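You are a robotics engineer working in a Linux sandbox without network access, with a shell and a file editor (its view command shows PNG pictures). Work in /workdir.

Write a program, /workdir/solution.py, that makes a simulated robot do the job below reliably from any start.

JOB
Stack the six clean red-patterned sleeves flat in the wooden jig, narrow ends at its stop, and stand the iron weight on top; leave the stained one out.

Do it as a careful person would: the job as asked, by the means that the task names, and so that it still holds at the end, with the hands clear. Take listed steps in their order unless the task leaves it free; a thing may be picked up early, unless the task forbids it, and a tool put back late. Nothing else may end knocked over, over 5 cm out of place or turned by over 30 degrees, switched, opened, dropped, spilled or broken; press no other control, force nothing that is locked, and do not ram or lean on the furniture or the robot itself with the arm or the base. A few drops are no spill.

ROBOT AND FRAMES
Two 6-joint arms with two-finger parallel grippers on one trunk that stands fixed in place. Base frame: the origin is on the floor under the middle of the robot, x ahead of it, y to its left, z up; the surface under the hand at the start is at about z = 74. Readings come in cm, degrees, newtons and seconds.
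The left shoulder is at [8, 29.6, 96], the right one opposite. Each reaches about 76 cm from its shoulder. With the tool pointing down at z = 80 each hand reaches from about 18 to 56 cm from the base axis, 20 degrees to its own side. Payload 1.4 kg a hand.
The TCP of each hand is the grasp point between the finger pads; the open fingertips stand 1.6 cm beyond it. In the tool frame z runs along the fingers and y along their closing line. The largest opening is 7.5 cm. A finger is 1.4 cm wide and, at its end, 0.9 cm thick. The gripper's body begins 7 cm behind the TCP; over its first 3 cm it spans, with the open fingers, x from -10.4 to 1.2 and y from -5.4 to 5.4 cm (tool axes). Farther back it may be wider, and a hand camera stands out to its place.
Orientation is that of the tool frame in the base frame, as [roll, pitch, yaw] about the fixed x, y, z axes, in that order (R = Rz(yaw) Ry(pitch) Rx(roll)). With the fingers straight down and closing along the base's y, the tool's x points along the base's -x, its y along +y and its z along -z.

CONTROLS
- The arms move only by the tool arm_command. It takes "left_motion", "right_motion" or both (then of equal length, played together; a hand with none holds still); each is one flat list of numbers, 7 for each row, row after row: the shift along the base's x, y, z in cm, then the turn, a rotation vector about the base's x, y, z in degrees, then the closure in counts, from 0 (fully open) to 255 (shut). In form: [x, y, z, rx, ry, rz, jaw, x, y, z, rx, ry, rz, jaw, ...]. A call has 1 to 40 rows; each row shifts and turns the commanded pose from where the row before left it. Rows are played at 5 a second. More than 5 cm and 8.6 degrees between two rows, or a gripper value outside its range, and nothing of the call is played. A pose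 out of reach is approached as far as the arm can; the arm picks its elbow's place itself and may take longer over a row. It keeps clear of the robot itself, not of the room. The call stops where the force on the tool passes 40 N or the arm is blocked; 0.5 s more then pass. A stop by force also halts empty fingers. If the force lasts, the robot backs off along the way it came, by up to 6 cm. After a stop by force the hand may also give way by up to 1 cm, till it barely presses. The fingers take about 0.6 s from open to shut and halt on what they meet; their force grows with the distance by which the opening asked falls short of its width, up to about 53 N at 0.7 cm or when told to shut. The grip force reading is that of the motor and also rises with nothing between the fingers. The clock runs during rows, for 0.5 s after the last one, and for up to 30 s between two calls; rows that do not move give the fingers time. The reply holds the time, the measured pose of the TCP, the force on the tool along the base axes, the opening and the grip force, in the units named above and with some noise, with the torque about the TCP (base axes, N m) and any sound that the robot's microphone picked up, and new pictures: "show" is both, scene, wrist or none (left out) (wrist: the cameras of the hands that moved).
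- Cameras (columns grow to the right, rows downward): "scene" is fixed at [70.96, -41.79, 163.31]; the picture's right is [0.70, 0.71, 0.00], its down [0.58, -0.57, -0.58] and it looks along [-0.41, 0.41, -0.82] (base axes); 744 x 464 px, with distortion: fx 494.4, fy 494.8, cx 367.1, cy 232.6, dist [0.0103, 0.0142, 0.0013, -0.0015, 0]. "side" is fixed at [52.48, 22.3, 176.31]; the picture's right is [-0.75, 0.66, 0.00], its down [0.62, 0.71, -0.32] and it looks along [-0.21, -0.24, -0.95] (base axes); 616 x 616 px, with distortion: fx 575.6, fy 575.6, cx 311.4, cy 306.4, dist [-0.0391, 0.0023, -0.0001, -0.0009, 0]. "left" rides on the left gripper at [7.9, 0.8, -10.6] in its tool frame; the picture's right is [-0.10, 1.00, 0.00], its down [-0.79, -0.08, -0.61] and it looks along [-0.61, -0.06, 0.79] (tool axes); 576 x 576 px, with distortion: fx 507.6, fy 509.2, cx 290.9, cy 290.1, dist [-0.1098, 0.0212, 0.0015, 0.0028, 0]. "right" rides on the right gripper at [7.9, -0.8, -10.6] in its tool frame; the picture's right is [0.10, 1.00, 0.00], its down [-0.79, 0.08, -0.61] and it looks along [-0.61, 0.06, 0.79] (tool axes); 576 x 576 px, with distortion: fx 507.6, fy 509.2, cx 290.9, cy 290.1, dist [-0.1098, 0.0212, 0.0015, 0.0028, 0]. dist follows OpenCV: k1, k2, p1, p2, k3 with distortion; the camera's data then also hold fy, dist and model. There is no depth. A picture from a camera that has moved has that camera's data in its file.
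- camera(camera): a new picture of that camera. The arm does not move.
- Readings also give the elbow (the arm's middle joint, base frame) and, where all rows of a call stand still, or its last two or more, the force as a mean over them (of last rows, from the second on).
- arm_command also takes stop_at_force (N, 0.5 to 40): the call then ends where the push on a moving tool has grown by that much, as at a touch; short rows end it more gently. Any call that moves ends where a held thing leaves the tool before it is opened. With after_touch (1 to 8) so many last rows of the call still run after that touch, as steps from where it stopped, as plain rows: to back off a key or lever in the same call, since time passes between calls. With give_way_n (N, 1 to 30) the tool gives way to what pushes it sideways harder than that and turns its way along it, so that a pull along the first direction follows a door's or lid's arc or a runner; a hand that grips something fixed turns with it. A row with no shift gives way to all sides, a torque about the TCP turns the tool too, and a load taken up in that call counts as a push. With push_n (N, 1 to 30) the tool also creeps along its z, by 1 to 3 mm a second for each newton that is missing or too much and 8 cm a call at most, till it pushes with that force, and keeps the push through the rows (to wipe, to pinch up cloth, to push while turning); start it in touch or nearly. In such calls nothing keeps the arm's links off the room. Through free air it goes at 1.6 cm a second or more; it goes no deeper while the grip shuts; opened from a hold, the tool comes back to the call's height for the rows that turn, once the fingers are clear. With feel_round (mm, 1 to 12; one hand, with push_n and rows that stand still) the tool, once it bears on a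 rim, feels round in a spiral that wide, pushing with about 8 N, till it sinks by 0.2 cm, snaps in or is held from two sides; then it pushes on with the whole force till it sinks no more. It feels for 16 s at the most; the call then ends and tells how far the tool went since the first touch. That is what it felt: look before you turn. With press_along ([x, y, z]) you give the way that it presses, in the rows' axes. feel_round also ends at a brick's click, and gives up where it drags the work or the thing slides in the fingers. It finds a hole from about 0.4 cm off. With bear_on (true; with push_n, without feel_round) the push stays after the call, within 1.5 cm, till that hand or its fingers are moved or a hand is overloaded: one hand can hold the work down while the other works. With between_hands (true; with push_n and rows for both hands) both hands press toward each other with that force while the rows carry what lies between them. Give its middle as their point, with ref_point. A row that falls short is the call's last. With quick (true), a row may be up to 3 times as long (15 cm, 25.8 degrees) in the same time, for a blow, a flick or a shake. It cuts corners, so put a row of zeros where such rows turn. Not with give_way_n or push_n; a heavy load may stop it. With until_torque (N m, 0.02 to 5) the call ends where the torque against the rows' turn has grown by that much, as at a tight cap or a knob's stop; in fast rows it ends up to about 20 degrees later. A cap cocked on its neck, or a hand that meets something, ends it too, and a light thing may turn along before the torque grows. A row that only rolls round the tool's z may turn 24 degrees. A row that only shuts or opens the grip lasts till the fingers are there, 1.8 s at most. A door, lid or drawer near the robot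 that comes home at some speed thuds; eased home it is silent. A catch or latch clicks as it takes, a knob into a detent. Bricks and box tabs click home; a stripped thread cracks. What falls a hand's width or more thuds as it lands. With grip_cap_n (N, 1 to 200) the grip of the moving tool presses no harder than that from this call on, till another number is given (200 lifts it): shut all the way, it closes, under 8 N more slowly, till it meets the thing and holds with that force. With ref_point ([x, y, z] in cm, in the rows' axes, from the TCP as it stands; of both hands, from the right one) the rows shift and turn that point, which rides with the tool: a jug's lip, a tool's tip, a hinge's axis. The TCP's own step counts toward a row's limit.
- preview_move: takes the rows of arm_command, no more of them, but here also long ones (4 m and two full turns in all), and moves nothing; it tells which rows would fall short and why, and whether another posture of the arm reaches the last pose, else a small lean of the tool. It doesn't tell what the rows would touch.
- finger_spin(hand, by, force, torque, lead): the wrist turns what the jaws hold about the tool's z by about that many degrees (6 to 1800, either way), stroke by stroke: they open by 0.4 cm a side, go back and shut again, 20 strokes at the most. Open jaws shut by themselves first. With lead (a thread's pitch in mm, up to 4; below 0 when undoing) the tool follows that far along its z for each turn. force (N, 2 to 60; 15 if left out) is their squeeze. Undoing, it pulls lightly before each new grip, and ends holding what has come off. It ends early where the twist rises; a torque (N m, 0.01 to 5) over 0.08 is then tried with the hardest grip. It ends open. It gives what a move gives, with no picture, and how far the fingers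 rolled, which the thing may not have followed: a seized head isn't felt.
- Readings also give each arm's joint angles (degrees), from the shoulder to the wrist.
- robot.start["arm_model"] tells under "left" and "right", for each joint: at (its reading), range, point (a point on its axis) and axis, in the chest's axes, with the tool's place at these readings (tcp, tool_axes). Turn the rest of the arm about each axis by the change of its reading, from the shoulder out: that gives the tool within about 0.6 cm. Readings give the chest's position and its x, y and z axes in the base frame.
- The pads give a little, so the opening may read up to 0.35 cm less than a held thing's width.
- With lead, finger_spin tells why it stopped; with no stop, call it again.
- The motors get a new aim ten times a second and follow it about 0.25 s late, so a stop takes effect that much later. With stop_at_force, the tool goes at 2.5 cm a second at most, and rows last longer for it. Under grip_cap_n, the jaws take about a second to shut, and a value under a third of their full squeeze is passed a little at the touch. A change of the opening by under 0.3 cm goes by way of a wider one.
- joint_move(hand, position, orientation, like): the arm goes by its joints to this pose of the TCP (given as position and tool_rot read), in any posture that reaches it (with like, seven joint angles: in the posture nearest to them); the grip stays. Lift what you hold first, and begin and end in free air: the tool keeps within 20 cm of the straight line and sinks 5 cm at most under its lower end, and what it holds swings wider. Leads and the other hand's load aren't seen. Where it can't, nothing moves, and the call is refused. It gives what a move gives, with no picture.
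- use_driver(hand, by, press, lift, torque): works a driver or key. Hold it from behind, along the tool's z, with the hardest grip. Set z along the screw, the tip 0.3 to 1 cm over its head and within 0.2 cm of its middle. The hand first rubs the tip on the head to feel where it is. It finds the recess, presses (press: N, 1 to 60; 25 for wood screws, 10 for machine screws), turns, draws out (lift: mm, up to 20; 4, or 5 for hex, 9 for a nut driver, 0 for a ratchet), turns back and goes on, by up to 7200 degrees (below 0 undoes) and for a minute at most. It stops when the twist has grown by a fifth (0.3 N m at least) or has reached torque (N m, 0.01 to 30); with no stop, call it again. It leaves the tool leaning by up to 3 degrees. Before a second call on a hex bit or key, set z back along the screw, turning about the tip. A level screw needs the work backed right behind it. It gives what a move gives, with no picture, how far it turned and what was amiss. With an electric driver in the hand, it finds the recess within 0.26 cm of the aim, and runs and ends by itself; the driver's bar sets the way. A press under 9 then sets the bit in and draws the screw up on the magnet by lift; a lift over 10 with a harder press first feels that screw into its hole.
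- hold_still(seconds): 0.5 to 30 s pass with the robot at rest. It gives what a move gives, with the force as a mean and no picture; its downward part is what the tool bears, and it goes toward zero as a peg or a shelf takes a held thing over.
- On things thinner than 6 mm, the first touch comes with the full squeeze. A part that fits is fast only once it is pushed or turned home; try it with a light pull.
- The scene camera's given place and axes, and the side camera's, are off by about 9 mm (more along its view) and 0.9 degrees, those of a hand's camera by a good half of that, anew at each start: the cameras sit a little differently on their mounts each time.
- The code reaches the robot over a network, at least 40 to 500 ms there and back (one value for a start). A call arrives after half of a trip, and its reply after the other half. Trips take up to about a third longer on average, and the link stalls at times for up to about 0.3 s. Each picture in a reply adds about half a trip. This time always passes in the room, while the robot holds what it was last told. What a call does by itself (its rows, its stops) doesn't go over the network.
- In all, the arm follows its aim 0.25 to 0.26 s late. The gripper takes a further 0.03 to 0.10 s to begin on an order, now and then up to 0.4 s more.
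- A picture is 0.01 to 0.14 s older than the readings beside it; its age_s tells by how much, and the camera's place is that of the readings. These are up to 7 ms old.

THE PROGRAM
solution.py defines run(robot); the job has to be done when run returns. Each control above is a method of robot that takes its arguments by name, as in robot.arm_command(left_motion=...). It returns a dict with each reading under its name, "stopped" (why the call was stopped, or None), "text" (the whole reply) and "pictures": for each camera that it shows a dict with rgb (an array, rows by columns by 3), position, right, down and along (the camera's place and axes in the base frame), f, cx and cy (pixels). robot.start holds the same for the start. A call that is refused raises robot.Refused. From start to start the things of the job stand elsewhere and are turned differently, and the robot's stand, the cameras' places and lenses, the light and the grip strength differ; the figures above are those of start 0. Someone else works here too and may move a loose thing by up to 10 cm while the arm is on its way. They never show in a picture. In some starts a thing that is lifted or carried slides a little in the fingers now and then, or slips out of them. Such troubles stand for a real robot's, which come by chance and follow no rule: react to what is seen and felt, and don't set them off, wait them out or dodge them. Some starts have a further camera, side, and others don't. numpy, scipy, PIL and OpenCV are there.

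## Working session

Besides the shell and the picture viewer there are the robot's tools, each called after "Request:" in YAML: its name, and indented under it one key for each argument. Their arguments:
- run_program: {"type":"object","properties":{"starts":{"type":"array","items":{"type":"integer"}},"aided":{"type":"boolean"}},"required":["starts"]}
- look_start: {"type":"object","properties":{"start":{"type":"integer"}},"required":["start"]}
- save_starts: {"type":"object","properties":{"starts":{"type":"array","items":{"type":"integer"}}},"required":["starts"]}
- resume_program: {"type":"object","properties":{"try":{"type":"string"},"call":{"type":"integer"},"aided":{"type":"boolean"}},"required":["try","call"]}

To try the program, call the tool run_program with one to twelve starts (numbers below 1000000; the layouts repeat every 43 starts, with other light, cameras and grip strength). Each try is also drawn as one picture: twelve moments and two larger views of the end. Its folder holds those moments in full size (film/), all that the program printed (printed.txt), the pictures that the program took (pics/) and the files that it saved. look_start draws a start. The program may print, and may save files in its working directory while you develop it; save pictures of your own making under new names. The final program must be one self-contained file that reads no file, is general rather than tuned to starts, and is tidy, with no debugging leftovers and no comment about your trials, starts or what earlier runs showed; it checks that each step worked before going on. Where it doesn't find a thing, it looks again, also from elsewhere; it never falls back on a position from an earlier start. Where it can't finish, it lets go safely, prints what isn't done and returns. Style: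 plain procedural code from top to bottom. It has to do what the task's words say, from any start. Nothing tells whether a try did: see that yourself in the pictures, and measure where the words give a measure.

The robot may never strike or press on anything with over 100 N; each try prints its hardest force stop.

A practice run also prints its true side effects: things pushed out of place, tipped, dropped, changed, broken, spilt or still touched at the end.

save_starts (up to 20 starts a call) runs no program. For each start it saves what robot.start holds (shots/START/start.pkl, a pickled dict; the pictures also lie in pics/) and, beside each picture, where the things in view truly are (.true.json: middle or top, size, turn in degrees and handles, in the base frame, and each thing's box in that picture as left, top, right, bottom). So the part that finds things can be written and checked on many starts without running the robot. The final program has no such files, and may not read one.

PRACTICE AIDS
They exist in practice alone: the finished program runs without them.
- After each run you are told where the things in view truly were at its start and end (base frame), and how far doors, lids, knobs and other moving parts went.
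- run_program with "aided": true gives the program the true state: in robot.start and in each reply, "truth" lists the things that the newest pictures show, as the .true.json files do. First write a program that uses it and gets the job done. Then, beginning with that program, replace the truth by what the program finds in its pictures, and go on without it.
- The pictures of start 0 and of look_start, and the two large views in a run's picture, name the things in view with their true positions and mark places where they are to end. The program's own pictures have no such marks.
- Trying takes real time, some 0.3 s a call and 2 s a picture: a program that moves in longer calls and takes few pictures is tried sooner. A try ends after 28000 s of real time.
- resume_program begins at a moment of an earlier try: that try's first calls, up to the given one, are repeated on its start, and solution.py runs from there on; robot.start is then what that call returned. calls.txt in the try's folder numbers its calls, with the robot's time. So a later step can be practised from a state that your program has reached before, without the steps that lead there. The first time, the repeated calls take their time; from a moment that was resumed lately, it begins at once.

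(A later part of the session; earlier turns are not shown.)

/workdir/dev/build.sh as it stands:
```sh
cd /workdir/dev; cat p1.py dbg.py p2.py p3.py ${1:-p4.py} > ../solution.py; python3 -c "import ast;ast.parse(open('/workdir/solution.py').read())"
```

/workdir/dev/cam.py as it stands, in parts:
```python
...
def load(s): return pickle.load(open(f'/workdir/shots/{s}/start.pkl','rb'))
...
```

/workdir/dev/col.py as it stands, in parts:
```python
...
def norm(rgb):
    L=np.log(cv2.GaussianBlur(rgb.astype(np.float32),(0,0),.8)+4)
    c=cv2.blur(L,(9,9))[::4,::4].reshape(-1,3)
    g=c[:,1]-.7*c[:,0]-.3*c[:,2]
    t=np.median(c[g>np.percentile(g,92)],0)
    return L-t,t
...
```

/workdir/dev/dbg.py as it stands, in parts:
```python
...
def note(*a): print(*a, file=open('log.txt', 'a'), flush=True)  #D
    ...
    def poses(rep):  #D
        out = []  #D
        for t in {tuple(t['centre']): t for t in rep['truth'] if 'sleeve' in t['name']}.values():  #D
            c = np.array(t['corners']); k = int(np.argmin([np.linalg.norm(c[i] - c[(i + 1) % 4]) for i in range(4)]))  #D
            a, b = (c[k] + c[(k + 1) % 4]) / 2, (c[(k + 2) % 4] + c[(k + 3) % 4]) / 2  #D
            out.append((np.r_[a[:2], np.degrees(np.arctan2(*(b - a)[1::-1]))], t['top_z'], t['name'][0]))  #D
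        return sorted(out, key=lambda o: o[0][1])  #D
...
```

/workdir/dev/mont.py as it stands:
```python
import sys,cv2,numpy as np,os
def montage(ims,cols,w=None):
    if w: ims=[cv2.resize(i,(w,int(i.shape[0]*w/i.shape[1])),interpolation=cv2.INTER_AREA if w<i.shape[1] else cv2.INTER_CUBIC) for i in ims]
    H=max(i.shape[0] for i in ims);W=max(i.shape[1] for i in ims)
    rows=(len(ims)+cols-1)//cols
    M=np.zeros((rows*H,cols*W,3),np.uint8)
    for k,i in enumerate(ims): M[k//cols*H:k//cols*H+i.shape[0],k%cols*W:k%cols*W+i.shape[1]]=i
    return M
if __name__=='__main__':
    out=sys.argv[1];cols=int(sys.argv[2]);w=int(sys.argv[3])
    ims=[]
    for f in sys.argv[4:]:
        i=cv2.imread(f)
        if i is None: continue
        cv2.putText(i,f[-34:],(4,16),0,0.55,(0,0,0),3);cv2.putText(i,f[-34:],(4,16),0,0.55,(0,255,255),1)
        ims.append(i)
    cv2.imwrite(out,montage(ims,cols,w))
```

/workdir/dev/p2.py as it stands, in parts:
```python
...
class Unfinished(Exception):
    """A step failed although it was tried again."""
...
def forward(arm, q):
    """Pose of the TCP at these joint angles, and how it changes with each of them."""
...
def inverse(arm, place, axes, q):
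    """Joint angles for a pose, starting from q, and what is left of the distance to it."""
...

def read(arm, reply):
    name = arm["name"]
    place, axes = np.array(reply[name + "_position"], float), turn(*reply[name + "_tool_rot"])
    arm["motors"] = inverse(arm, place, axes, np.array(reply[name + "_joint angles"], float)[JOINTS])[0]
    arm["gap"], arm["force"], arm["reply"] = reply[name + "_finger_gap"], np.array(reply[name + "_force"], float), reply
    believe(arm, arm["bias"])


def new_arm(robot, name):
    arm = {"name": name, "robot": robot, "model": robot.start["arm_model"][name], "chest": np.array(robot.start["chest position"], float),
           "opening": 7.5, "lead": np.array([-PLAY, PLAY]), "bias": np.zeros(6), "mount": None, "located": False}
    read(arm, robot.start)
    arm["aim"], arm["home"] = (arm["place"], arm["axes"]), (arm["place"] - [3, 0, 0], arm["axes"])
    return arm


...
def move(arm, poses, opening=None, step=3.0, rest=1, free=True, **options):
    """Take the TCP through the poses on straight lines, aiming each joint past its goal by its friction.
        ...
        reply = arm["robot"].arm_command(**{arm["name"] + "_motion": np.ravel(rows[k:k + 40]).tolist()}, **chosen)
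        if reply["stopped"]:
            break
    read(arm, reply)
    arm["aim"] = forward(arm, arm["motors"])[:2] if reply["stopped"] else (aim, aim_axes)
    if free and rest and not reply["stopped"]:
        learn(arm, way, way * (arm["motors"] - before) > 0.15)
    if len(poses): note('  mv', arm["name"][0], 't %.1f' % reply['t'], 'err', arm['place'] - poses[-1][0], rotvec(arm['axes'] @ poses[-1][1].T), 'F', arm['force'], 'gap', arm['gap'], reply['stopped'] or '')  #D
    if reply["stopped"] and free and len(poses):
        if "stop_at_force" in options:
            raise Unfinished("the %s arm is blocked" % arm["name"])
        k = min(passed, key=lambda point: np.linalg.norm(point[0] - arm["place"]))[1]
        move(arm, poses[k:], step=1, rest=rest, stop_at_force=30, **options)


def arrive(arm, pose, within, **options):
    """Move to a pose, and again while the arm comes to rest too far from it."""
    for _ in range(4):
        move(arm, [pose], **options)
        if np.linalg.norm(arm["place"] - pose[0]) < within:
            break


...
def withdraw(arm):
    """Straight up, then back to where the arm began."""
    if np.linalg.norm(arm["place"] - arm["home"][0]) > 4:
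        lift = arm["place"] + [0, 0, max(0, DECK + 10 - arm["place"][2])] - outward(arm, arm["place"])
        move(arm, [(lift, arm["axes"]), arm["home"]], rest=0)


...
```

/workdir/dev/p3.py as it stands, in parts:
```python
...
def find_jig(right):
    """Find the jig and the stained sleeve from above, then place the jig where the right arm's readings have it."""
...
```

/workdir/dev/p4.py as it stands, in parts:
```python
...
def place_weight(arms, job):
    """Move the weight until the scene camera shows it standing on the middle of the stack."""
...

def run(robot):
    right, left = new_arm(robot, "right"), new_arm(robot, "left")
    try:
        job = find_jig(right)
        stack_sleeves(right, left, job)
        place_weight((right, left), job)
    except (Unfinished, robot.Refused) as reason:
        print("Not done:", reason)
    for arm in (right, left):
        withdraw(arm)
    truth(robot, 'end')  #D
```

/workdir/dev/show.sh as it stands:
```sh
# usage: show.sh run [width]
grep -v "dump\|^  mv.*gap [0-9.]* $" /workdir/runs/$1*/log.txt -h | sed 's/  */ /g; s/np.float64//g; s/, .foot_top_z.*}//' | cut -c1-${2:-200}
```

```bash
cd /workdir; for f in runs/*/log.txt; do if grep -q "plan " $f; then echo == $f; grep -A400 -m1 "plan " $f | grep -E "plan|mv|WEIGHT" | sed 's/  */ /g; s/, .foot_top_z.*}//' | grep -E "plan|gap 2\.|WEIGHT" | cut -c1-150 | head -22; fi; done | head -190
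```

```text
== runs/038_start3/log.txt
 plan left 25 3 [51.42 6.12 74. ] [-27.72 -58.53]
 plan left 25 3 [51.93 5.27 74. ] [-28.3 -58.53]
 WEIGHT [51.8 5.4 76.3] jig [31.95 19.9 76.3 ] {'tilt': 0 ('tcp-knob', array([ 0.06, -0.5 , 1.34]))
 mv l t 386.8 err [-1.42 0.91 -2.81] [ 2.31 3.98 -0.03] F [-1.3 0.9 -8.2] gap 2.7 
 mv l t 388.6 err [-0.42 0.16 -0.66] [ 0.78 1.29 -0.06] F [-1.2 1. -7.3] gap 2.7 
 WEIGHT [51.2 5.5 82.5] jig [31.35 20. 82.5 ] {'tilt': 3 ('tcp-knob', array([ 0.24, -0.44, 1.47]))
 mv l t 393.2 err [-0.22 -0.25 -0.06] [ 0.12 0.75 -0.55] F [-8.3 12.4 -5.1] gap 2.7 
 WEIGHT [ 32.9 -15.6 82.6] jig [13.05 -1.1 82.6 ] {'tilt': 3 ('tcp-knob', array([0.42, 0.34, 2.01]))
 mv l t 395.4 err [-0.1 0.25 0.06] [0.22 0.4 0.02] F [ 0.5 -2.1 -1.9] gap 2.7 
 WEIGHT [ 33.1 -15.3 80.7] jig [13.25 -0.8 80.7 ] {'tilt': 2 ('tcp-knob', array([0.34, 0.54, 2.03]))
 mv l t 397.6 err [-0.1 0.05 -0.02] [ 0.03 -0.04 -0.05] F [ 0.5 -0.7 -1.8] gap 2.7 
 WEIGHT [ 33.2 -15.4 79.1] jig [13.35 -0.9 79.1 ] {'tilt': 2 ('tcp-knob', array([0.24, 0.44, 2.06]))
 mv l t 400.0 err [ 0.07 -0.07 0.29] [-0.22 -0.2 0.05] F [ 0.6 -0.2 -1.6] gap 2.7 
 WEIGHT [ 33.3 -15.5 78.1] jig [13.45 -1. 78.1 ] {'tilt': 2 ('tcp-knob', array([0.31, 0.42, 2.06]))
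 mv l t 402.0 err [ 0.11 -0.17 0.3 ] [-0.61 -0.48 0.04] F [-4.1 5.5 -1.6] gap 2.7 
 mv l t 403.4 err [ 0.16 -0.24 0.59] [-0.82 -0.6 0.04] F [-4. 5.7 -0.9] gap 2.7 
 WEIGHT [ 33.3 -15.4 77.8] jig [13.45 -0.9 77.8 ] {'tilt': 2 ('tcp-knob', array([0.33, 0.31, 2.06]))
 mv l t 405.4 err [-0.07 -0.02 -0. ] [-0. -0.01 -0.2 ] F [-1.3 -1.4 0.3] gap 2.7 
 WEIGHT [ 33.2 -15.6 77.8] jig [13.35 -1.1 77.8 ] {'tilt': 1 
== runs/046_start0/log.txt
 plan right 25 3 [55.95 -6.73 74. ] [24.97 18.29]
 plan right 25 3 [55.7 -6.15 74. ] [25.63 18.29]
 WEIGHT [55.5 -6.5 76.3] jig [30.65 13. 76.3 ] {'tilt': 0 ('tcp-knob', array([-0.01, 0.36, -0.6 ]))
 mv r t 513.2 err [-0.92 -0.57 -2.5 ] [-1.48 3. -0.04] F [ 0.1 0.7 -7.6] gap 2.69 
 mv r t 514.8 err [-0.08 -0.06 -0.38] [-0.17 0.57 -0. ] F [ 1.6 0.4 -8.1] gap 2.69 
 WEIGHT [55.3 -6.6 82.9] jig [30.45 12.9 82.9 ] {'tilt': 0 ('tcp-knob', array([ 0.1 , 0.39, -0.58]))
 mv r t 518.6 err [-0.56 -0.3 0.36] [-0.06 0.68 0.56] F [ 5.7 2.1 -4.1] gap 2.69 
 WEIGHT [ 37.8 -19.5 85.4] jig [12.95 0. 85.4 ] {'tilt': 0 ('tcp-knob', array([ 0.35, 0.02, -0.36]))
 mv r t 520.6 err [-0.18 -0. -0.37] [-0.15 0.6 0.11] F [-0.4 -0.5 -1.1] gap 2.69 
 WEIGHT [ 38.3 -19.4 82.7] jig [13.45 0.1 82.7 ] {'tilt': 0 ('tcp-knob', array([ 0.23, 0.22, -0.4 ]))
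 mv r t 522.4 err [-0.01 0.05 -0.09] [0.01 0.22 0.16] F [ 0. -1. 0.2] gap 2.69 
 WEIGHT [ 38.5 -19.3 81.5] jig [13.65 0.2 81.5 ] {'tilt': 1 ('tcp-knob', array([ 0.2 , 0.17, -0.42]))
 mv r t 524.5 err [0.02 0.01 0.01] [-0.08 0.21 -0.09] F [ 0. -1. -0.8] gap 2.69 
 WEIGHT [ 38.6 -19.3 80.3] jig [13.75 0.2 80.3 ] {'tilt': 1 ('tcp-knob', array([ 0.13, 0.13, -0.41]))
 mv r t 526.1 err [ 0.05 0.04 -0. ] [ 0.12 -0.32 -0.14] F [-0.1 -1.2 -1.1] gap 2.69 
 mv r t 527.2 err [0.22 0.06 0.15] [ 0.24 -0.54 -0.04] F [-6.4 -2.1 -4.5] gap 2.69 
 mv r t 528.5 err [0.17 0.12 0.11] [ 0.11 -0.37 -0.02] F [-5.5 -2.7 -2.3] gap 2.69 
 mv r t 529.6 err [-0.14 -0.09 0.01] [ 0.04 -0.01 -0.16] F [ 0.6 -0.2 -1. ] gap 2.69 
 mv r t 530.8 err [0.24 0.1 0.11] [ 0.19 -0.41 -0.06] F [-5.2 -2.4 -2.7] gap 2.69 
 mv r t 532.0 err [-0.18 -0.02 0.01] [ 0.02 -0.06 0.06] F [-1. 0.1 -1. ] gap 2.69 
 mv r t 533.2 err [0.27 0.1 0.18] [ 0.17 -0.46 -0.04] F [-5.9 -2.1 -3.3] gap 2.69 
 mv r t 534.4 err [0.15 0.03 0.21] [ 0.16 -0.49 -0.07] F [-0.2 -0.5 1.4] gap 2.69 
== runs/046_start11/log.txt
 plan right 57 3 [ 69.87 -10. 74. ] [-6.61 40.1 ]
 plan right 57 2 [70.46 -8.43 74. ] [-5.49 40.1 ]
 WEIGHT [70.2 -8. 76.3] jig [40.35 11.5 76.3 ] {'tilt': 0 ('tcp-knob', array([ 0.08, -0.34, -0.59]))
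 mv r t 450.5 err [-1.88 -0.73 -5.05] [-2.46 6.57 0.3 ] F [-1.8 -1.2 -7.7] gap 2.69 
 mv r t 452.8 err [-1.12 -0.18 -1.45] [-1.11 3.5 0.51] F [-0.9 -0.2 -1.9] gap 2.69 stopped in row 6 (right hand): the arm was blocked; the commanded p
 mv r t 458.1 err [-1.03 -0.28 -1.04] [-0.69 2.87 0.58] F [-0.8 0.3 -2.2] gap 2.69 stopped in row 4 (right hand): the arm was blocked; the commanded p
 mv r t 463.0 err [ 1.95 -0.06 1.52] [-2.43 -7.52 -1.91] F [-0.3 0.3 -8.6] gap 2.69 
== runs/046_start13/log.txt
 plan left 40 3 [64.7 9.16 74. ] [-19.54 -46.75]
 plan left 40 3 [64.92 10.06 74. ] [-18.69 -46.75]
 WEIGHT [64.6 9.7 76.3] jig [34.75 19.2 76.3 ] {'tilt': 0 ('tcp-knob', array([0.18, 0.45, 0.44]))
 mv l t 476.9 err [-2.13 0.74 -4.2 ] [2.1 5.94 0.06] F [-3.1 1.3 -8.3] gap 2.73 
 mv l t 478.5 err [-0.4 0.04 -0.56] [ 0.2 1.31 -0.19] F [-1. 0.1 -7.5] gap 2.73 
 WEIGHT [64. 9.8 82.4] jig [34.15 19.3 82.4 ] {'tilt': 2 ('tcp-knob', array([0.38, 0.4 , 0.78]))
 mv l t 482.6 err [-0.26 -0.33 -0.03] [ 0.23 0.22 -0.13] F [ 7.3 -7.3 -4.4] gap 2.73 
 WEIGHT [ 43.1 -10.6 83.8] jig [13.25 -1.1 83.8 ] {'tilt': 1 ('tcp-knob', array([0.34, 0.17, 0.68]))
 mv l t 484.2 err [0.16 0.19 0.08] [ 0.43 -0.01 0.03] F [-0.8 -1.1 -1.2] gap 2.73 
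 WEIGHT [ 43.4 -10.3 82.1] jig [13.55 -0.8 82.1 ] {'tilt': 0 ('tcp-knob', array([0.46, 0.39, 0.49]))
 mv l t 485.6 err [-0.01 -0.01 0.04] [ 0.26 0.03 -0.1 ] F [ 1.1 -1. 0. ] gap 2.73 
 WEIGHT [ 43.5 -10.4 80.5] jig [13.65 -0.9 80.5 ] {'tilt': 0 ('tcp-knob', array([0.19, 0.29, 0.55]))
 mv l t 487.3 err [ 0.19 -0.11 0.12] [-0.06 -0.06 -0.03] F [ 0.3 -0.2 0.4] gap 2.73 
 WEIGHT [ 43.5 -10.5 79.2] jig [13.65 -1. 79.2 ] {'tilt': 0 ('tcp-knob', array([0.39, 0.29, 0.63]))
 mv l t 488.5 err [ 0.17 -0.14 0.38] [-0.6 -0.46 -0.06] F [ 0. -1.6 -0.2] gap 2.73 
 mv l t 489.6 err [ 0.3 -0.23 0.49] [-0.29 -0.37 0.06] F [-8.1 8.3 -3.2] gap 2.73 
 mv l t 490.7 err [ 0.06 -0.07 0.15] [-0.09 -0.18 -0.04] F [-0.1 -0.6 0.4] gap 2.73 
 mv l t 491.8 err [ 0.09 -0.15 0.33] [-0.4 -0.47 -0.04] F [ 0.8 -0.4 -0.7] gap 2.73 
 mv l t 492.8 err [ 0.38 -0.47 0.89] [-0.56 -0.62 -0.04] F [-7.7 8.4 -2.6] gap 2.73 
 WEIGHT [ 43.5 -10.5 78.2] jig [13.65 -1. 78.2 ] {'tilt': 1 ('tcp-knob', array([0.41, 0.2 , 0.73]))
 mv l t 494.1 err [-0.19 0.26 -0.29] [ 0.58 0.55 -0. ] F [-3.6 4.8 -1.3] gap 2.73 
 WEIGHT [ 43. -10. 77.8] jig [13.15 -0.5 77.8 ] {'tilt': 0 
```

```bash
cd /workdir; python3 - <<'E'
import json,glob,numpy as np
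out=[]
for s in range(30):
    f=glob.glob(f'shots/{s}/pics/*scene*.true.json')
    if not f: continue
    t=json.load(open(f[0])); t=t if isinstance(t,list) else t.get('things',t)
    w=[x for x in t if 'weight' in x['name']]
    if not w: print(s,'none'); continue
    c=np.array(w[0]['centre'])
    d=min(np.hypot(c[0]-8,c[1]-29.6),np.hypot(c[0]-8,c[1]+29.6))
    out.append((round(d,1),s,c[:2]))
for o in sorted(out,key=lambda o:-o[0]): print(o)
E
python3 - <<'E'
import pickle
s=pickle.load(open('/workdir/shots/11/start.pkl','rb'))
print(s['arm_model']['right']['range'], s['arm_model']['right']['at'])
E
```

```text
(np.float64(66.1), 5, array([ 73. , -17.4]))
(np.float64(65.7), 11, array([70.1, -8.1]))
(np.float64(63.7), 14, array([66.6, -4.7]))
(np.float64(63.2), 9, array([ 70. , -17.4]))
(np.float64(62.3), 18, array([ 69.2, -18. ]))
(np.float64(60.9), 27, array([ 68.5, -23. ]))
(np.float64(60.0), 13, array([64.6,  9.7]))
(np.float64(59.3), 19, array([ 65.2, -14.1]))
(np.float64(58.4), 21, array([ 65.6, -20. ]))
(np.float64(58.0), 7, array([ 63.5, -12.7]))
(np.float64(57.5), 24, array([ 64.7, -20.2]))
(np.float64(57.4), 1, array([ 63.7, -15.8]))
(np.float64(57.2), 4, array([58.3,  2.4]))
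(np.float64(57.1), 17, array([ 63.5, -16. ]))
(np.float64(57.0), 8, array([ 63.4, -16.2]))
(np.float64(56.8), 2, array([ 64.8, -29.9]))
(np.float64(56.4), 22, array([58. ,  3.4]))
(np.float64(56.3), 25, array([ 63.6, -21. ]))
(np.float64(56.2), 6, array([ 63.2, -19.2]))
(np.float64(55.9), 10, array([ 63.2, -21. ]))
(np.float64(55.6), 23, array([ 62.9, -21. ]))
(np.float64(55.0), 26, array([ 61.7, -17.9]))
(np.float64(53.0), 12, array([ 59. , -15.3]))
(np.float64(52.8), 0, array([55.5, -6.5]))
(np.float64(52.4), 15, array([55.2, -6.8]))
(np.float64(52.1), 20, array([ 58.4, -16.3]))
(np.float64(51.8), 28, array([ 59.7, -32.3]))
(np.float64(50.0), 3, array([51.8,  5.4]))
(np.float64(49.2), 16, array([ 55.2, -15.7]))
(np.float64(46.8), 29, array([ 54.8, -29.7]))
[[-148.0, 173.0], [-88.0, 118.0], [0.0, 0.0], [2.0, 175.0], [-88.0, 88.0], [2.0, 178.0], [-118.0, 118.0]] [-25.1, 6.24, 0.0, 101.9, 72.13, 90.24, -24.44]
```

```bash
cd /workdir; python3 - <<'E'
import re
p=open('dev/p2.py').read()
old='''    read(arm, reply)
    arm["aim"] ='''
new='''    read(arm, reply)
    if 2 < arm["gap"] < 3.2: note('     lag', aim - forward(arm, arm["motors"])[0], inverse(arm, aim, aim_axes, arm["motors"])[0] - arm["motors"], 'q', arm["motors"], 'rows', len(rows))  #D
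    arm["aim"] ='''
assert old in p
p=p.replace(old,new)
old=p[p.index('    if reply["stopped"] and free and len(poses):'):p.index('def arrive')]
new='''    if reply["stopped"] and free and len(poses) and np.linalg.norm(arm["place"] - place) > 3:
        if "stop_at_force" in options:
            raise Unfinished("the %s arm is blocked" % arm["name"])
        k = min(passed, key=lambda point: np.linalg.norm(point[0] - arm["place"]))[1]
        move(arm, poses[k:], step=1, rest=rest, stop_at_force=30, **options)


'''
p=p.replace(old,new)
open('dev/p2.py','w').write(p)
p4=open('dev/p4.py').read()
i=p4.index('def run(robot):')
open('dev/t_weight.py','w').write(p4[:i]+'''def run(robot):
    right, left = new_arm(robot, "right"), new_arm(robot, "left")
    job = find_jig(right)
    place_weight((right, left), job)
    for arm in (right, left):
        withdraw(arm)
''')
E
sh dev/build.sh t_weight.py
```

```text
(no output)
```

Request:
run_program:
  starts: [5,11]
  aided: true

```text
start 5: the program ran to its end; ended at 74 s after 45 calls; force stops 0; side effects: none; picture: runs/047_start5/film.png
truly, at the start (base frame, cm): red-patterned sleeve middle [43.4, 34.2, 75.0]; red-patterned sleeve middle [43.7, 26.9, 75.0]; red-patterned sleeve middle [44.0, 20.1, 75.0]; red-patterned sleeve middle [43.4, 12.9, 75.0]; red-patterned sleeve middle [44.0, -1.1, 75.0]; red-patterned sleeve middle [43.4, -8.2, 75.0]; round iron weight middle [73.0, -17.4, 76.3], turned -16.0 degrees; red locking key middle [33.5, -42.0, 75.0], turned -83.0 degrees; red locking key middle [41.5, -42.0, 75.0], turned -98.0 degrees; stained red-patterned sleeve middle [43.7, 6.1, 75.0]; steel printing frame middle [36.0, -59.5, 74.9], turned -90.0 degrees; spit picture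 block middle [52.8, -46.5, 75.2], turned -2.0 degrees; letter a block middle [52.8, -40.0, 75.2], turned -87.0 degrees; letter r block middle [52.8, -53.0, 75.2], turned -96.0 degrees; letter o block middle [60.5, -45.6, 75.2], turned -85.0 degrees; letter m block middle [60.5, -40.0, 75.2], turned -94.0 degrees
truly, at the end (base frame, cm): red-patterned sleeve middle [43.4, 34.2, 75.0]; red-patterned sleeve middle [43.7, 26.9, 75.0]; red-patterned sleeve middle [44.0, 20.1, 75.0]; red-patterned sleeve middle [43.4, 12.9, 75.0]; red-patterned sleeve middle [44.0, -1.1, 75.0]; red-patterned sleeve middle [43.4, -8.2, 75.0]; round iron weight middle [45.0, -24.7, 77.5], turned -8.0 degrees; red locking key middle [33.5, -42.0, 75.0], turned -83.0 degrees; stained red-patterned sleeve middle [43.7, 6.1, 75.0]; red locking key middle [41.5, -42.0, 75.0], turned -98.0 degrees; steel printing frame middle [36.0, -59.5, 74.9], turned -90.0 degrees; spit picture block middle [52.8, -46.5, 75.2], turned -2.0 degrees; letter a block middle [52.8, -40.0, 75.2], turned -87.0 degrees; letter r block middle [52.8, -53.0, 75.2], turned -96.0 degrees; letter o block middle [60.5, -45.6, 75.2], turned -85.0 degrees; letter m block middle [60.5, -40.0, 75.2], turned -94.0 degrees

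start 11: the program ran to its end; ended at 51 s after 36 calls; force stops 0; side effects: none; picture: runs/047_start11/film.png
truly, at the start (base frame, cm): red-patterned sleeve middle [43.4, 39.2, 75.0]; red-patterned sleeve middle [43.7, 31.9, 75.0]; red-patterned sleeve middle [44.0, 25.1, 75.0]; red-patterned sleeve middle [43.4, 17.9, 75.0]; red-patterned sleeve middle [44.0, 4.0, 75.0]; red-patterned sleeve middle [43.4, -3.1, 75.0]; round iron weight middle [70.1, -8.1, 76.3], turned -48.0 degrees; red locking key middle [33.5, -37.0, 75.0], turned -83.0 degrees; red locking key middle [41.5, -37.0, 75.0], turned -98.0 degrees; steel printing frame middle [36.0, -54.5, 74.9], turned -90.0 degrees; stained red-patterned sleeve middle [43.7, 11.2, 75.0]; spit picture block middle [52.8, -41.5, 75.2], turned -2.0 degrees; letter r block middle [52.8, -48.0, 75.2], turned -96.0 degrees; letter a block middle [52.8, -35.0, 75.2], turned -87.0 degrees; letter o block middle [60.5, -40.5, 75.2], turned -85.0 degrees; letter a block middle [60.5, -46.1, 75.2], turned 88.0 degrees
truly, at the end (base frame, cm): red-patterned sleeve middle [43.4, 39.2, 75.0]; red-patterned sleeve middle [43.7, 31.9, 75.0]; red-patterned sleeve middle [44.0, 25.1, 75.0]; red-patterned sleeve middle [43.4, 17.9, 75.0]; red-patterned sleeve middle [44.0, 4.0, 75.0]; red-patterned sleeve middle [43.4, -3.1, 75.0]; round iron weight middle [43.2, -19.8, 77.5], turned -39.0 degrees; red locking key middle [33.5, -37.0, 75.0], turned -83.0 degrees; stained red-patterned sleeve middle [43.7, 11.2, 75.0]; steel printing frame middle [36.0, -54.5, 74.9], turned -90.0 degrees; red locking key middle [41.5, -37.0, 75.0], turned -98.0 degrees; spit picture block middle [52.8, -41.5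, 75.2], turned -2.0 degrees; letter r block middle [52.8, -48.0, 75.2], turned -96.0 degrees; letter a block middle [52.8, -35.0, 75.2], turned -87.0 degrees; letter o block middle [60.5, -40.5, 75.2], turned -85.0 degrees; letter a block middle [60.5, -46.1, 75.2], turned 88.0 degrees
```

```bash
cd /workdir; for s in 5 11; do echo == $s; grep -A400 -m1 "plan " runs/047_start$s/log.txt | sed 's/  */ /g; s/, .foot_top_z.*}//' | grep -v dump | cut -c1-190 | head -60; done
```

```text
== 5
 plan right 57 3 [ 73.27 -19.8 74. ] [ 8.62 32.37]
 mv r t 13.9 err [-0.61 -0.02 -0.21] [-0.18 1.38 0.01] F [-7.5 -0.8 0.4] gap 7.52 
 mv r t 15.3 err [-0.4 -0.1 -0.25] [-0.08 0.58 -0.17] F [ 0.1 -0.9 3.1] gap 7.52 
 knob [-0.7 3.5 0. ] 0.75 [0.28 3.48 1.32]
 plan right 57 2 [ 73.55 -16.32 74. ] [23.45 32.37]
 mv r t 18.1 err [-0.15 0.51 0.28] [ 0.46 -0.21 0.61] F [-11.3 -0.8 1.7] gap 7.52 
 knob [-2.1 -1.4 0. ] 0.41 [-0.07 -0.19 -0.54]
 mv r t 22.8 err [0.16 0.17 0.18] [-0.42 -0.93 -0.66] F [-0.8 1.5 -2.7] gap 7.52 
 scene weight [ 73.27 -19.8 74. ] 0.7928813416348013 False [43.62 5.49 74. ]
 WEIGHT [ 73. -17.4 76.3] jig [43.15 7.1 76.3 ] {'tilt': 0 
 plan right 57 3 [ 73.27 -19.8 74. ] [ 8.62 32.37]
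 mv r t 28.2 err [-0.43 -0.08 -0.69] [-0.13 1.49 -0.21] F [-8.9 -1.3 0.6] gap 7.52 
 mv r t 29.6 err [-0.03 0.07 -0.58] [0.05 0.41 0.19] F [0.1 0.4 3.1] gap 7.52 
 knob [0.7 4.2 0. ] 0.73 [-0.01 3.45 1.34]
 plan right 57 2 [ 73.26 -16.34 74. ] [23.48 32.37]
 mv r t 32.2 err [0.05 0.03 0.68] [ 0.14 -0.7 -0.27] F [-10.8 -1.4 3. ] gap 7.52 
 knob [-2.1 -1.4 0. ] 0.46 [ 0.25 -0.09 -0.54]
 mv r t 36.7 err [0.27 0.13 0.39] [-0.52 -0.93 -0.46] F [ 0.7 1.3 -4.1] gap 7.52 
 scene weight [ 73.27 -19.1 74. ] 0.7841264803464534 False [43.6 6.19 74. ]
 WEIGHT [ 73. -17.4 76.3] jig [43.15 7.1 76.3 ] {'tilt': 0 
 plan right 57 3 [ 73.27 -19.1 74. ] [ 9.2 32.37]
 mv r t 42.1 err [-0.35 -0.06 -0.33] [-0.38 1.34 -0.03] F [-7.6 -2.1 0.9] gap 7.52 
 mv r t 43.5 err [-0.15 0.05 -0.59] [-0.13 0.78 -0.06] F [ 0.6 -0.6 2.2] gap 7.52 
 knob [-0.7 2.8 0. ] 0.74 [-0.13 2.74 1.36]
 plan right 57 2 [ 73.14 -16.36 74. ] [23.49 32.37]
 mv r t 46.1 err [ 0.26 -0.1 0.76] [-0.09 -0.57 0.05] F [-11.3 -0.3 1.6] gap 7.52 
 knob [-2.1 -1.4 0. ] 0.51 [ 0.29 -0.18 -0.55]
 mv r t 47.9 err [ 0.09 -0.06 0.1 ] [-0.24 -0.45 -0.6 ] F [-12.7 -2.7 2.3] gap 7.52 
 mv r t 49.1 err [-0.06 -0.04 0.04] [0.02 0.45 0.21] F [-15.4 -2.5 2.3] gap 7.52 
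 lag [-0.35 0.42 -1.25] [ 0.25 1.61 -1.05 0.57 -0.57 0.09] q [ 8.18 75.4 43.32 9.52 77.03 -9.66] rows 5
 WEIGHT [ 73.1 -17.5 76.3] jig [43.25 7. 76.3 ] {'tilt': 0 ('tcp-knob', array([0.25, 1.12, 1.12]))
 lag [2.4 0.53 6.85] [ 0.08 -3.97 -2.49 -2.17 -0.32 0. ] q [ 8.09 71.74 40.86 22.36 77.09 -9.73] rows 7
 mv r t 53.2 err [-1.9 -0.43 -4.67] [-1.12 6.6 -0.1 ] F [-2.2 -1. -7.5] gap 2.71 
 lag [2.58 0.94 8.05] [ 0.39 -4.09 -2.56 -4.62 -0.29 -0.01] q [ 8.15 69.52 39.77 20.61 77.07 -9.72] rows 6
 mv r t 55.1 err [-0.46 -0.13 -0.88] [-0.32 1.61 -0.03] F [ 6.1 0.5 -7.2] gap 2.71 
 WEIGHT [ 72.3 -17.6 82.1] jig [42.45 6.9 82.1 ] {'tilt': 2 ('tcp-knob', array([0.59, 1.1 , 1.44]))
 lag [1.93 0.16 3.2 ] [-0.41 -2.36 -0.25 -5.01 -2.09 -0.86] q [ -1.88 9.84 141.11 -19.97 63.4 -21.33] rows 16
 mv r t 59.0 err [ 0.12 -0.35 0.7 ] [-0.72 -0.85 -1.12] F [ 6.6 0.7 -6. ] gap 2.71 
 WEIGHT [ 44.8 -25. 83.7] jig [14.95 -0.5 83.7 ] {'tilt': 1 ('tcp-knob', array([-0.58, 0.26, 0.71]))
 lag [1.72 0.34 1.6 ] [-0.08 0.07 -0.46 -4.97 -1.86 -0.69] q [ -1.9 16.75 142.38 -26.35 62. -21.62] rows 4
 mv r t 60.5 err [-0.31 0.01 -0.49] [-0.03 0.81 0.12] F [0.5 0.4 0.2] gap 2.71 
 WEIGHT [ 44.4 -24.6 80.4] jig [14.55 -0.1 80.4 ] {'tilt': 1 ('tcp-knob', array([-0.61, 0.22, 0.82]))
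 lag [1.75 0.24 1.62] [-0.13 0.04 -0.39 -5.24 -1.3 0.56] q [ -1.8 20.11 142.76 -30.55 61.97 -21.47] rows 3
 mv r t 61.9 err [-0.13 0.09 -0.15] [0.08 0.41 0.17] F [-0.2 -0.5 0. ] gap 2.71 
 WEIGHT [ 44.7 -24.6 79.1] jig [14.85 -0.1 79.1 ] {'tilt': 1 ('tcp-knob', array([-0.72, 0.3 , 0.96]))
 lag [ 1.61 -0.15 1.52] [-0.31 -0.26 -0.14 -4.75 -0.42 0.21] q [ -1.98 23.74 142.87 -35.05 62.08 -21.54] rows 3
 mv r t 63.2 err [ 0.23 -0.07 0.02] [-0.05 -0.38 -0.06] F [ 1.4 -0.7 -0.1] gap 2.71 
 WEIGHT [ 45.1 -24.7 77.9] jig [15.25 -0.2 77.9 ] {'tilt': 2 ('tcp-knob', array([-0.77, 0.24, 1.03]))
 lag [ 1.6 -0.03 1.32] [-0.3 0.12 -0.6 -4.08 -0.82 0.16] q [ -1.86 24.37 142.82 -35.31 62.18 -21.61] rows 2
 mv r t 64.4 err [0.21 0.04 0.29] [-0.13 -0.66 0.07] F [-2.4 -1.2 1.3] gap 2.71 
 lag [1.07 0.26 0.79] [-0.33 0.52 -0.92 -2.22 -1.95 0.1 ] q [ -1.98 24.43 142.9 -35.44 62.15 -21.57] rows 2
 mv r t 65.4 err [ 0.31 -0.03 0.55] [-0.09 -1.11 -0.04] F [-2.5 0.3 1.9] gap 2.71 
 WEIGHT [ 45. -24.7 77.6] jig [15.15 -0.2 77.6 ] {'tilt': 1 ('tcp-knob', array([-0.75, 0.21, 0.98]))
 lag [ 0.64 -0. 0.37] [-0.21 0.34 -0.62 -1.04 -0.6 0.07] q [ -1.98 24.43 142.85 -35.29 62.19 -21.61] rows 2
 mv r t 66.6 err [-0.01 -0.01 -0.02] [-0.05 0.08 -0. ] F [-1.3 0. 0.6] gap 2.71 
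 mv r t 71.0 err [0.34 0.06 0.48] [-0.21 -1.25 -0.19] F [ 0.8 2.4 -3.4] gap 5.99 
 mv r t 73.8 err [ 0.53 0.06 -0.42] [ 1.23 -0.95 0.04] F [-3.4 2.9 -2.3] gap 5.99 
 scene weight [ 44.87 -24.5 75.2 ] 0.8718703600546349 True [15.35 0.05 75.2 ]
 WEIGHT [ 45. -24.7 77.5] jig [15.15 -0.2 77.5 ] {'tilt': 0 
== 11
 plan right 57 2 [69.86 -9.29 74. ] [41.98 40.13]
 mv r t 14.7 err [-0.48 0.07 -0.08] [-0.08 1.42 0.15] F [-8.7 -1.6 0.4] gap 7.46 
 mv r t 16.1 err [-0.22 -0.1 -0.43] [-0.26 0.59 -0.24] F [2.7 0. 2.6] gap 7.46 
 knob [-2.1 -0.7 0. ] 0.69 [ 0.99 2.19 -0.14]
 plan right 57 2 [70.85 -7.1 74. ] [31.46 40.13]
 mv r t 19.0 err [-0.03 0.17 0.27] [ 0.05 -0.17 0.2 ] F [-11.1 -3.2 2. ] gap 7.46 
 knob [-1.4 -0.7 0. ] 0.66 [-0.14 0.09 0.01]
 mv r t 20.6 err [0.13 0.19 0.45] [ 0.29 -0.82 -0.04] F [-12.8 -4.3 2.1] gap 7.46 
 mv r t 22.0 err [-0.07 -0.01 0.19] [-0.25 0.14 -0.16] F [-14.1 -5.4 3.3] gap 7.46 
 lag [-0.16 0.16 -1.18] [ 0.18 1.96 -2.03 1.19 0.16 0.32] q [17.56 74.58 47.7 2.48 80.08 -8.51] rows 5
 WEIGHT [70.1 -8.1 76.3] jig [40.25 11.4 76.3 ] {'tilt': 0 ('tcp-knob', array([0.53, 1.07, 0.28]))
 lag [2.25 1. 6.96] [ 0.11 -3.7 -3.07 -1.68 -0.45 0.18] q [17.46 70.07 46.24 14.85 80.01 -8.53] rows 7
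 mv r t 26.2 err [-1.79 -0.66 -4.32] [-1.87 6.12 -0.03] F [-2.8 -0.5 -7.7] gap 2.67 
 lag [2.52 1.28 8.24] [ 0.26 -3.8 -3.16 -4.41 -0.48 0.2 ] q [17.5 68.05 45.34 13.64 80.02 -8.55] rows 5
 mv r t 27.9 err [-0.63 -0.26 -1.05] [-0.67 2.17 0.02] F [-3.2 -1.8 -7.4] gap 2.67 
 WEIGHT [69.3 -8.4 82. ] jig [39.45 11.1 82. ] {'tilt': 2 ('tcp-knob', array([0.7 , 1.11, 0.53]))
 lag [1.7 0.32 3.05] [-0.48 -2.15 0.32 -5.83 -1.87 -0.96] q [ 7.45 10.26 141.48 -23.61 64.84 -19.79] rows 16
 mv r t 31.9 err [0.06 0.1 0.78] [ 0.02 -0.22 -0.38] F [ 6.8 1.8 -7. ] gap 2.67 
 WEIGHT [ 43.4 -19.6 84.3] jig [13.55 -0.1 84.3 ] {'tilt': 1 ('tcp-knob', array([0.44, 0.61, 0.19]))
 lag [1.61 0.33 1.58] [-0.56 0.29 -0.27 -5.39 -2.06 -0.67] q [ 7.28 17.12 143.6 -31.19 64.61 -20.46] rows 4
 mv r t 33.5 err [-0.4 -0.05 -0.68] [-0.43 0.82 0.01] F [ 0.2 0.9 -0.8] gap 2.67 
 WEIGHT [ 43. -19.8 80.9] jig [13.15 -0.3 80.9 ] {'tilt': 1 ('tcp-knob', array([0.37, 0.66, 0.13]))
 lag [1.4 0.45 1.43] [-0.44 0.49 -0.14 -5.56 -2.01 0.67] q [ 7.05 19.96 143.67 -35.06 64.31 -20.16] rows 3
 mv r t 34.9 err [ 0.02 -0.06 0.02] [ 0.06 0.07 -0.15] F [0.6 0.3 0.9] gap 2.67 
 WEIGHT [ 43.4 -19.7 80.1] jig [13.55 -0.2 80.1 ] {'tilt': 1 ('tcp-knob', array([0.39, 0.56, 0.13]))
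 lag [1.54 0.42 1.55] [-0.08 0.14 -0.27 -5.07 -1.2 -0.7 ] q [ 7.42 23.66 144.17 -39.27 64.31 -20.28] rows 4
 mv r t 36.5 err [-0.1 0.17 -0.16] [-0.03 -0. 0.28] F [1.9 0.2 0.5] gap 2.67 
 WEIGHT [ 43.4 -19.7 78.6] jig [13.55 -0.2 78.6 ] {'tilt': 1 ('tcp-knob', array([0.28, 0.78, 0.15]))
 lag [1.78 0.44 1.64] [-0.05 0.07 -0.89 -4.3 -1. -0.42] q [ 7.32 24.73 144.24 -39.76 64.22 -20.29] rows 2
 mv r t 37.7 err [ 0.07 -0.04 0.02] [ 0.09 -0.29 -0.02] F [-0.8 -0.3 -0.1] gap 2.67 
 lag [1.72 0.34 1.36] [-0.04 0.2 -1.27 -3.14 -0.61 -0.36] q [ 7.43 25.06 144.23 -39.7 65.01 -20.18] rows 2
 mv r t 38.7 err [ 0.16 -0.16 0.04] [-0.32 -0.37 -0.59] F [-1.5 -0.9 -0.5] gap 2.67 
 lag [1.64 0.78 1.51] [-0.04 0.24 -1.42 -3.2 -2.23 -0.24] q [ 7.33 25.49 144.16 -39.64 64.54 -20.77] rows 2
 mv r t 39.8 err [ 0.2 -0.13 0.11] [-0.39 -0.7 0.01] F [-4.6 -0.1 0.8] gap 2.67 
 lag [1.43 0.86 1.25] [ 0.15 0.49 -1.37 -3.04 -1.85 1.01] q [ 7.25 25.71 144.02 -39.78 64.16 -20.61] rows 2
 mv r t 40.8 err [ 0.39 -0.05 0.4 ] [ 0.01 -1.12 0.12] F [-4.5 -1. 1.1] gap 2.67 
 lag [0.59 0.19 0.24] [ 0.12 0.74 -0.16 -2.46 0.1 0.87] q [ 7.27 25.93 144.09 -40.37 64.3 -20.46] rows 2
 mv r t 41.8 err [ 0.6 -0.04 0.66] [ 0.11 -1.81 -0.04] F [-1.3 -1.4 4. ] gap 2.67 
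 WEIGHT [ 43.2 -19.8 77.5] jig [13.35 -0.3 77.5 ] {'tilt': 1 ('tcp-knob', array([0.26, 0.75, 0.14]))
 lag [ 0.09 0.15 -0.14] [ 0.11 0.56 -0.31 -0.3 -0.07 0.64] q [ 7.23 25.91 144. -40.1 64.21 -20.55] rows 2
 mv r t 43.0 err [-0.01 -0.01 -0.01] [-0.02 0.11 0.08] F [-3.2 -0.6 1.8] gap 2.67 
 mv r t 47.5 err [0.46 0.32 0.83] [ 0.62 -1.24 0.57] F [-1.2 1. -5. ] gap 5.98 
 mv r t 50.5 err [ 0.9 0.05 -0.3 ] [ 0.86 -1.02 0.11] F [-3.5 2.5 -2.7] gap 5.98 
 scene weight [ 42.56 -19.29 75.2 ] 0.9298779298646322 True [13.35 0.02 75.2 ]
 WEIGHT [ 43.2 -19.8 77.5] jig [13.35 -0.3 77.5 ] {'tilt': 0 
```

```bash
cd /workdir; ls runs/047_start5/*.jpg; python3 dev/mont.py dev/a.png 2 800 runs/047_start5/v0[1-3]_weight.jpg runs/047_start11/v03_weight.jpg
```

```text
runs/047_start5/v01_weight.jpg
runs/047_start5/v02_weight.jpg
runs/047_start5/v03_weight.jpg
runs/047_start5/v04_weight.jpg
runs/047_start5/v05_weight.jpg
runs/047_start5/v06_weight.jpg
runs/047_start5/v07_weight.jpg
runs/047_start5/v08_weight.jpg
runs/047_start5/v09_weight.jpg
runs/047_start5/v10_weight.jpg
```

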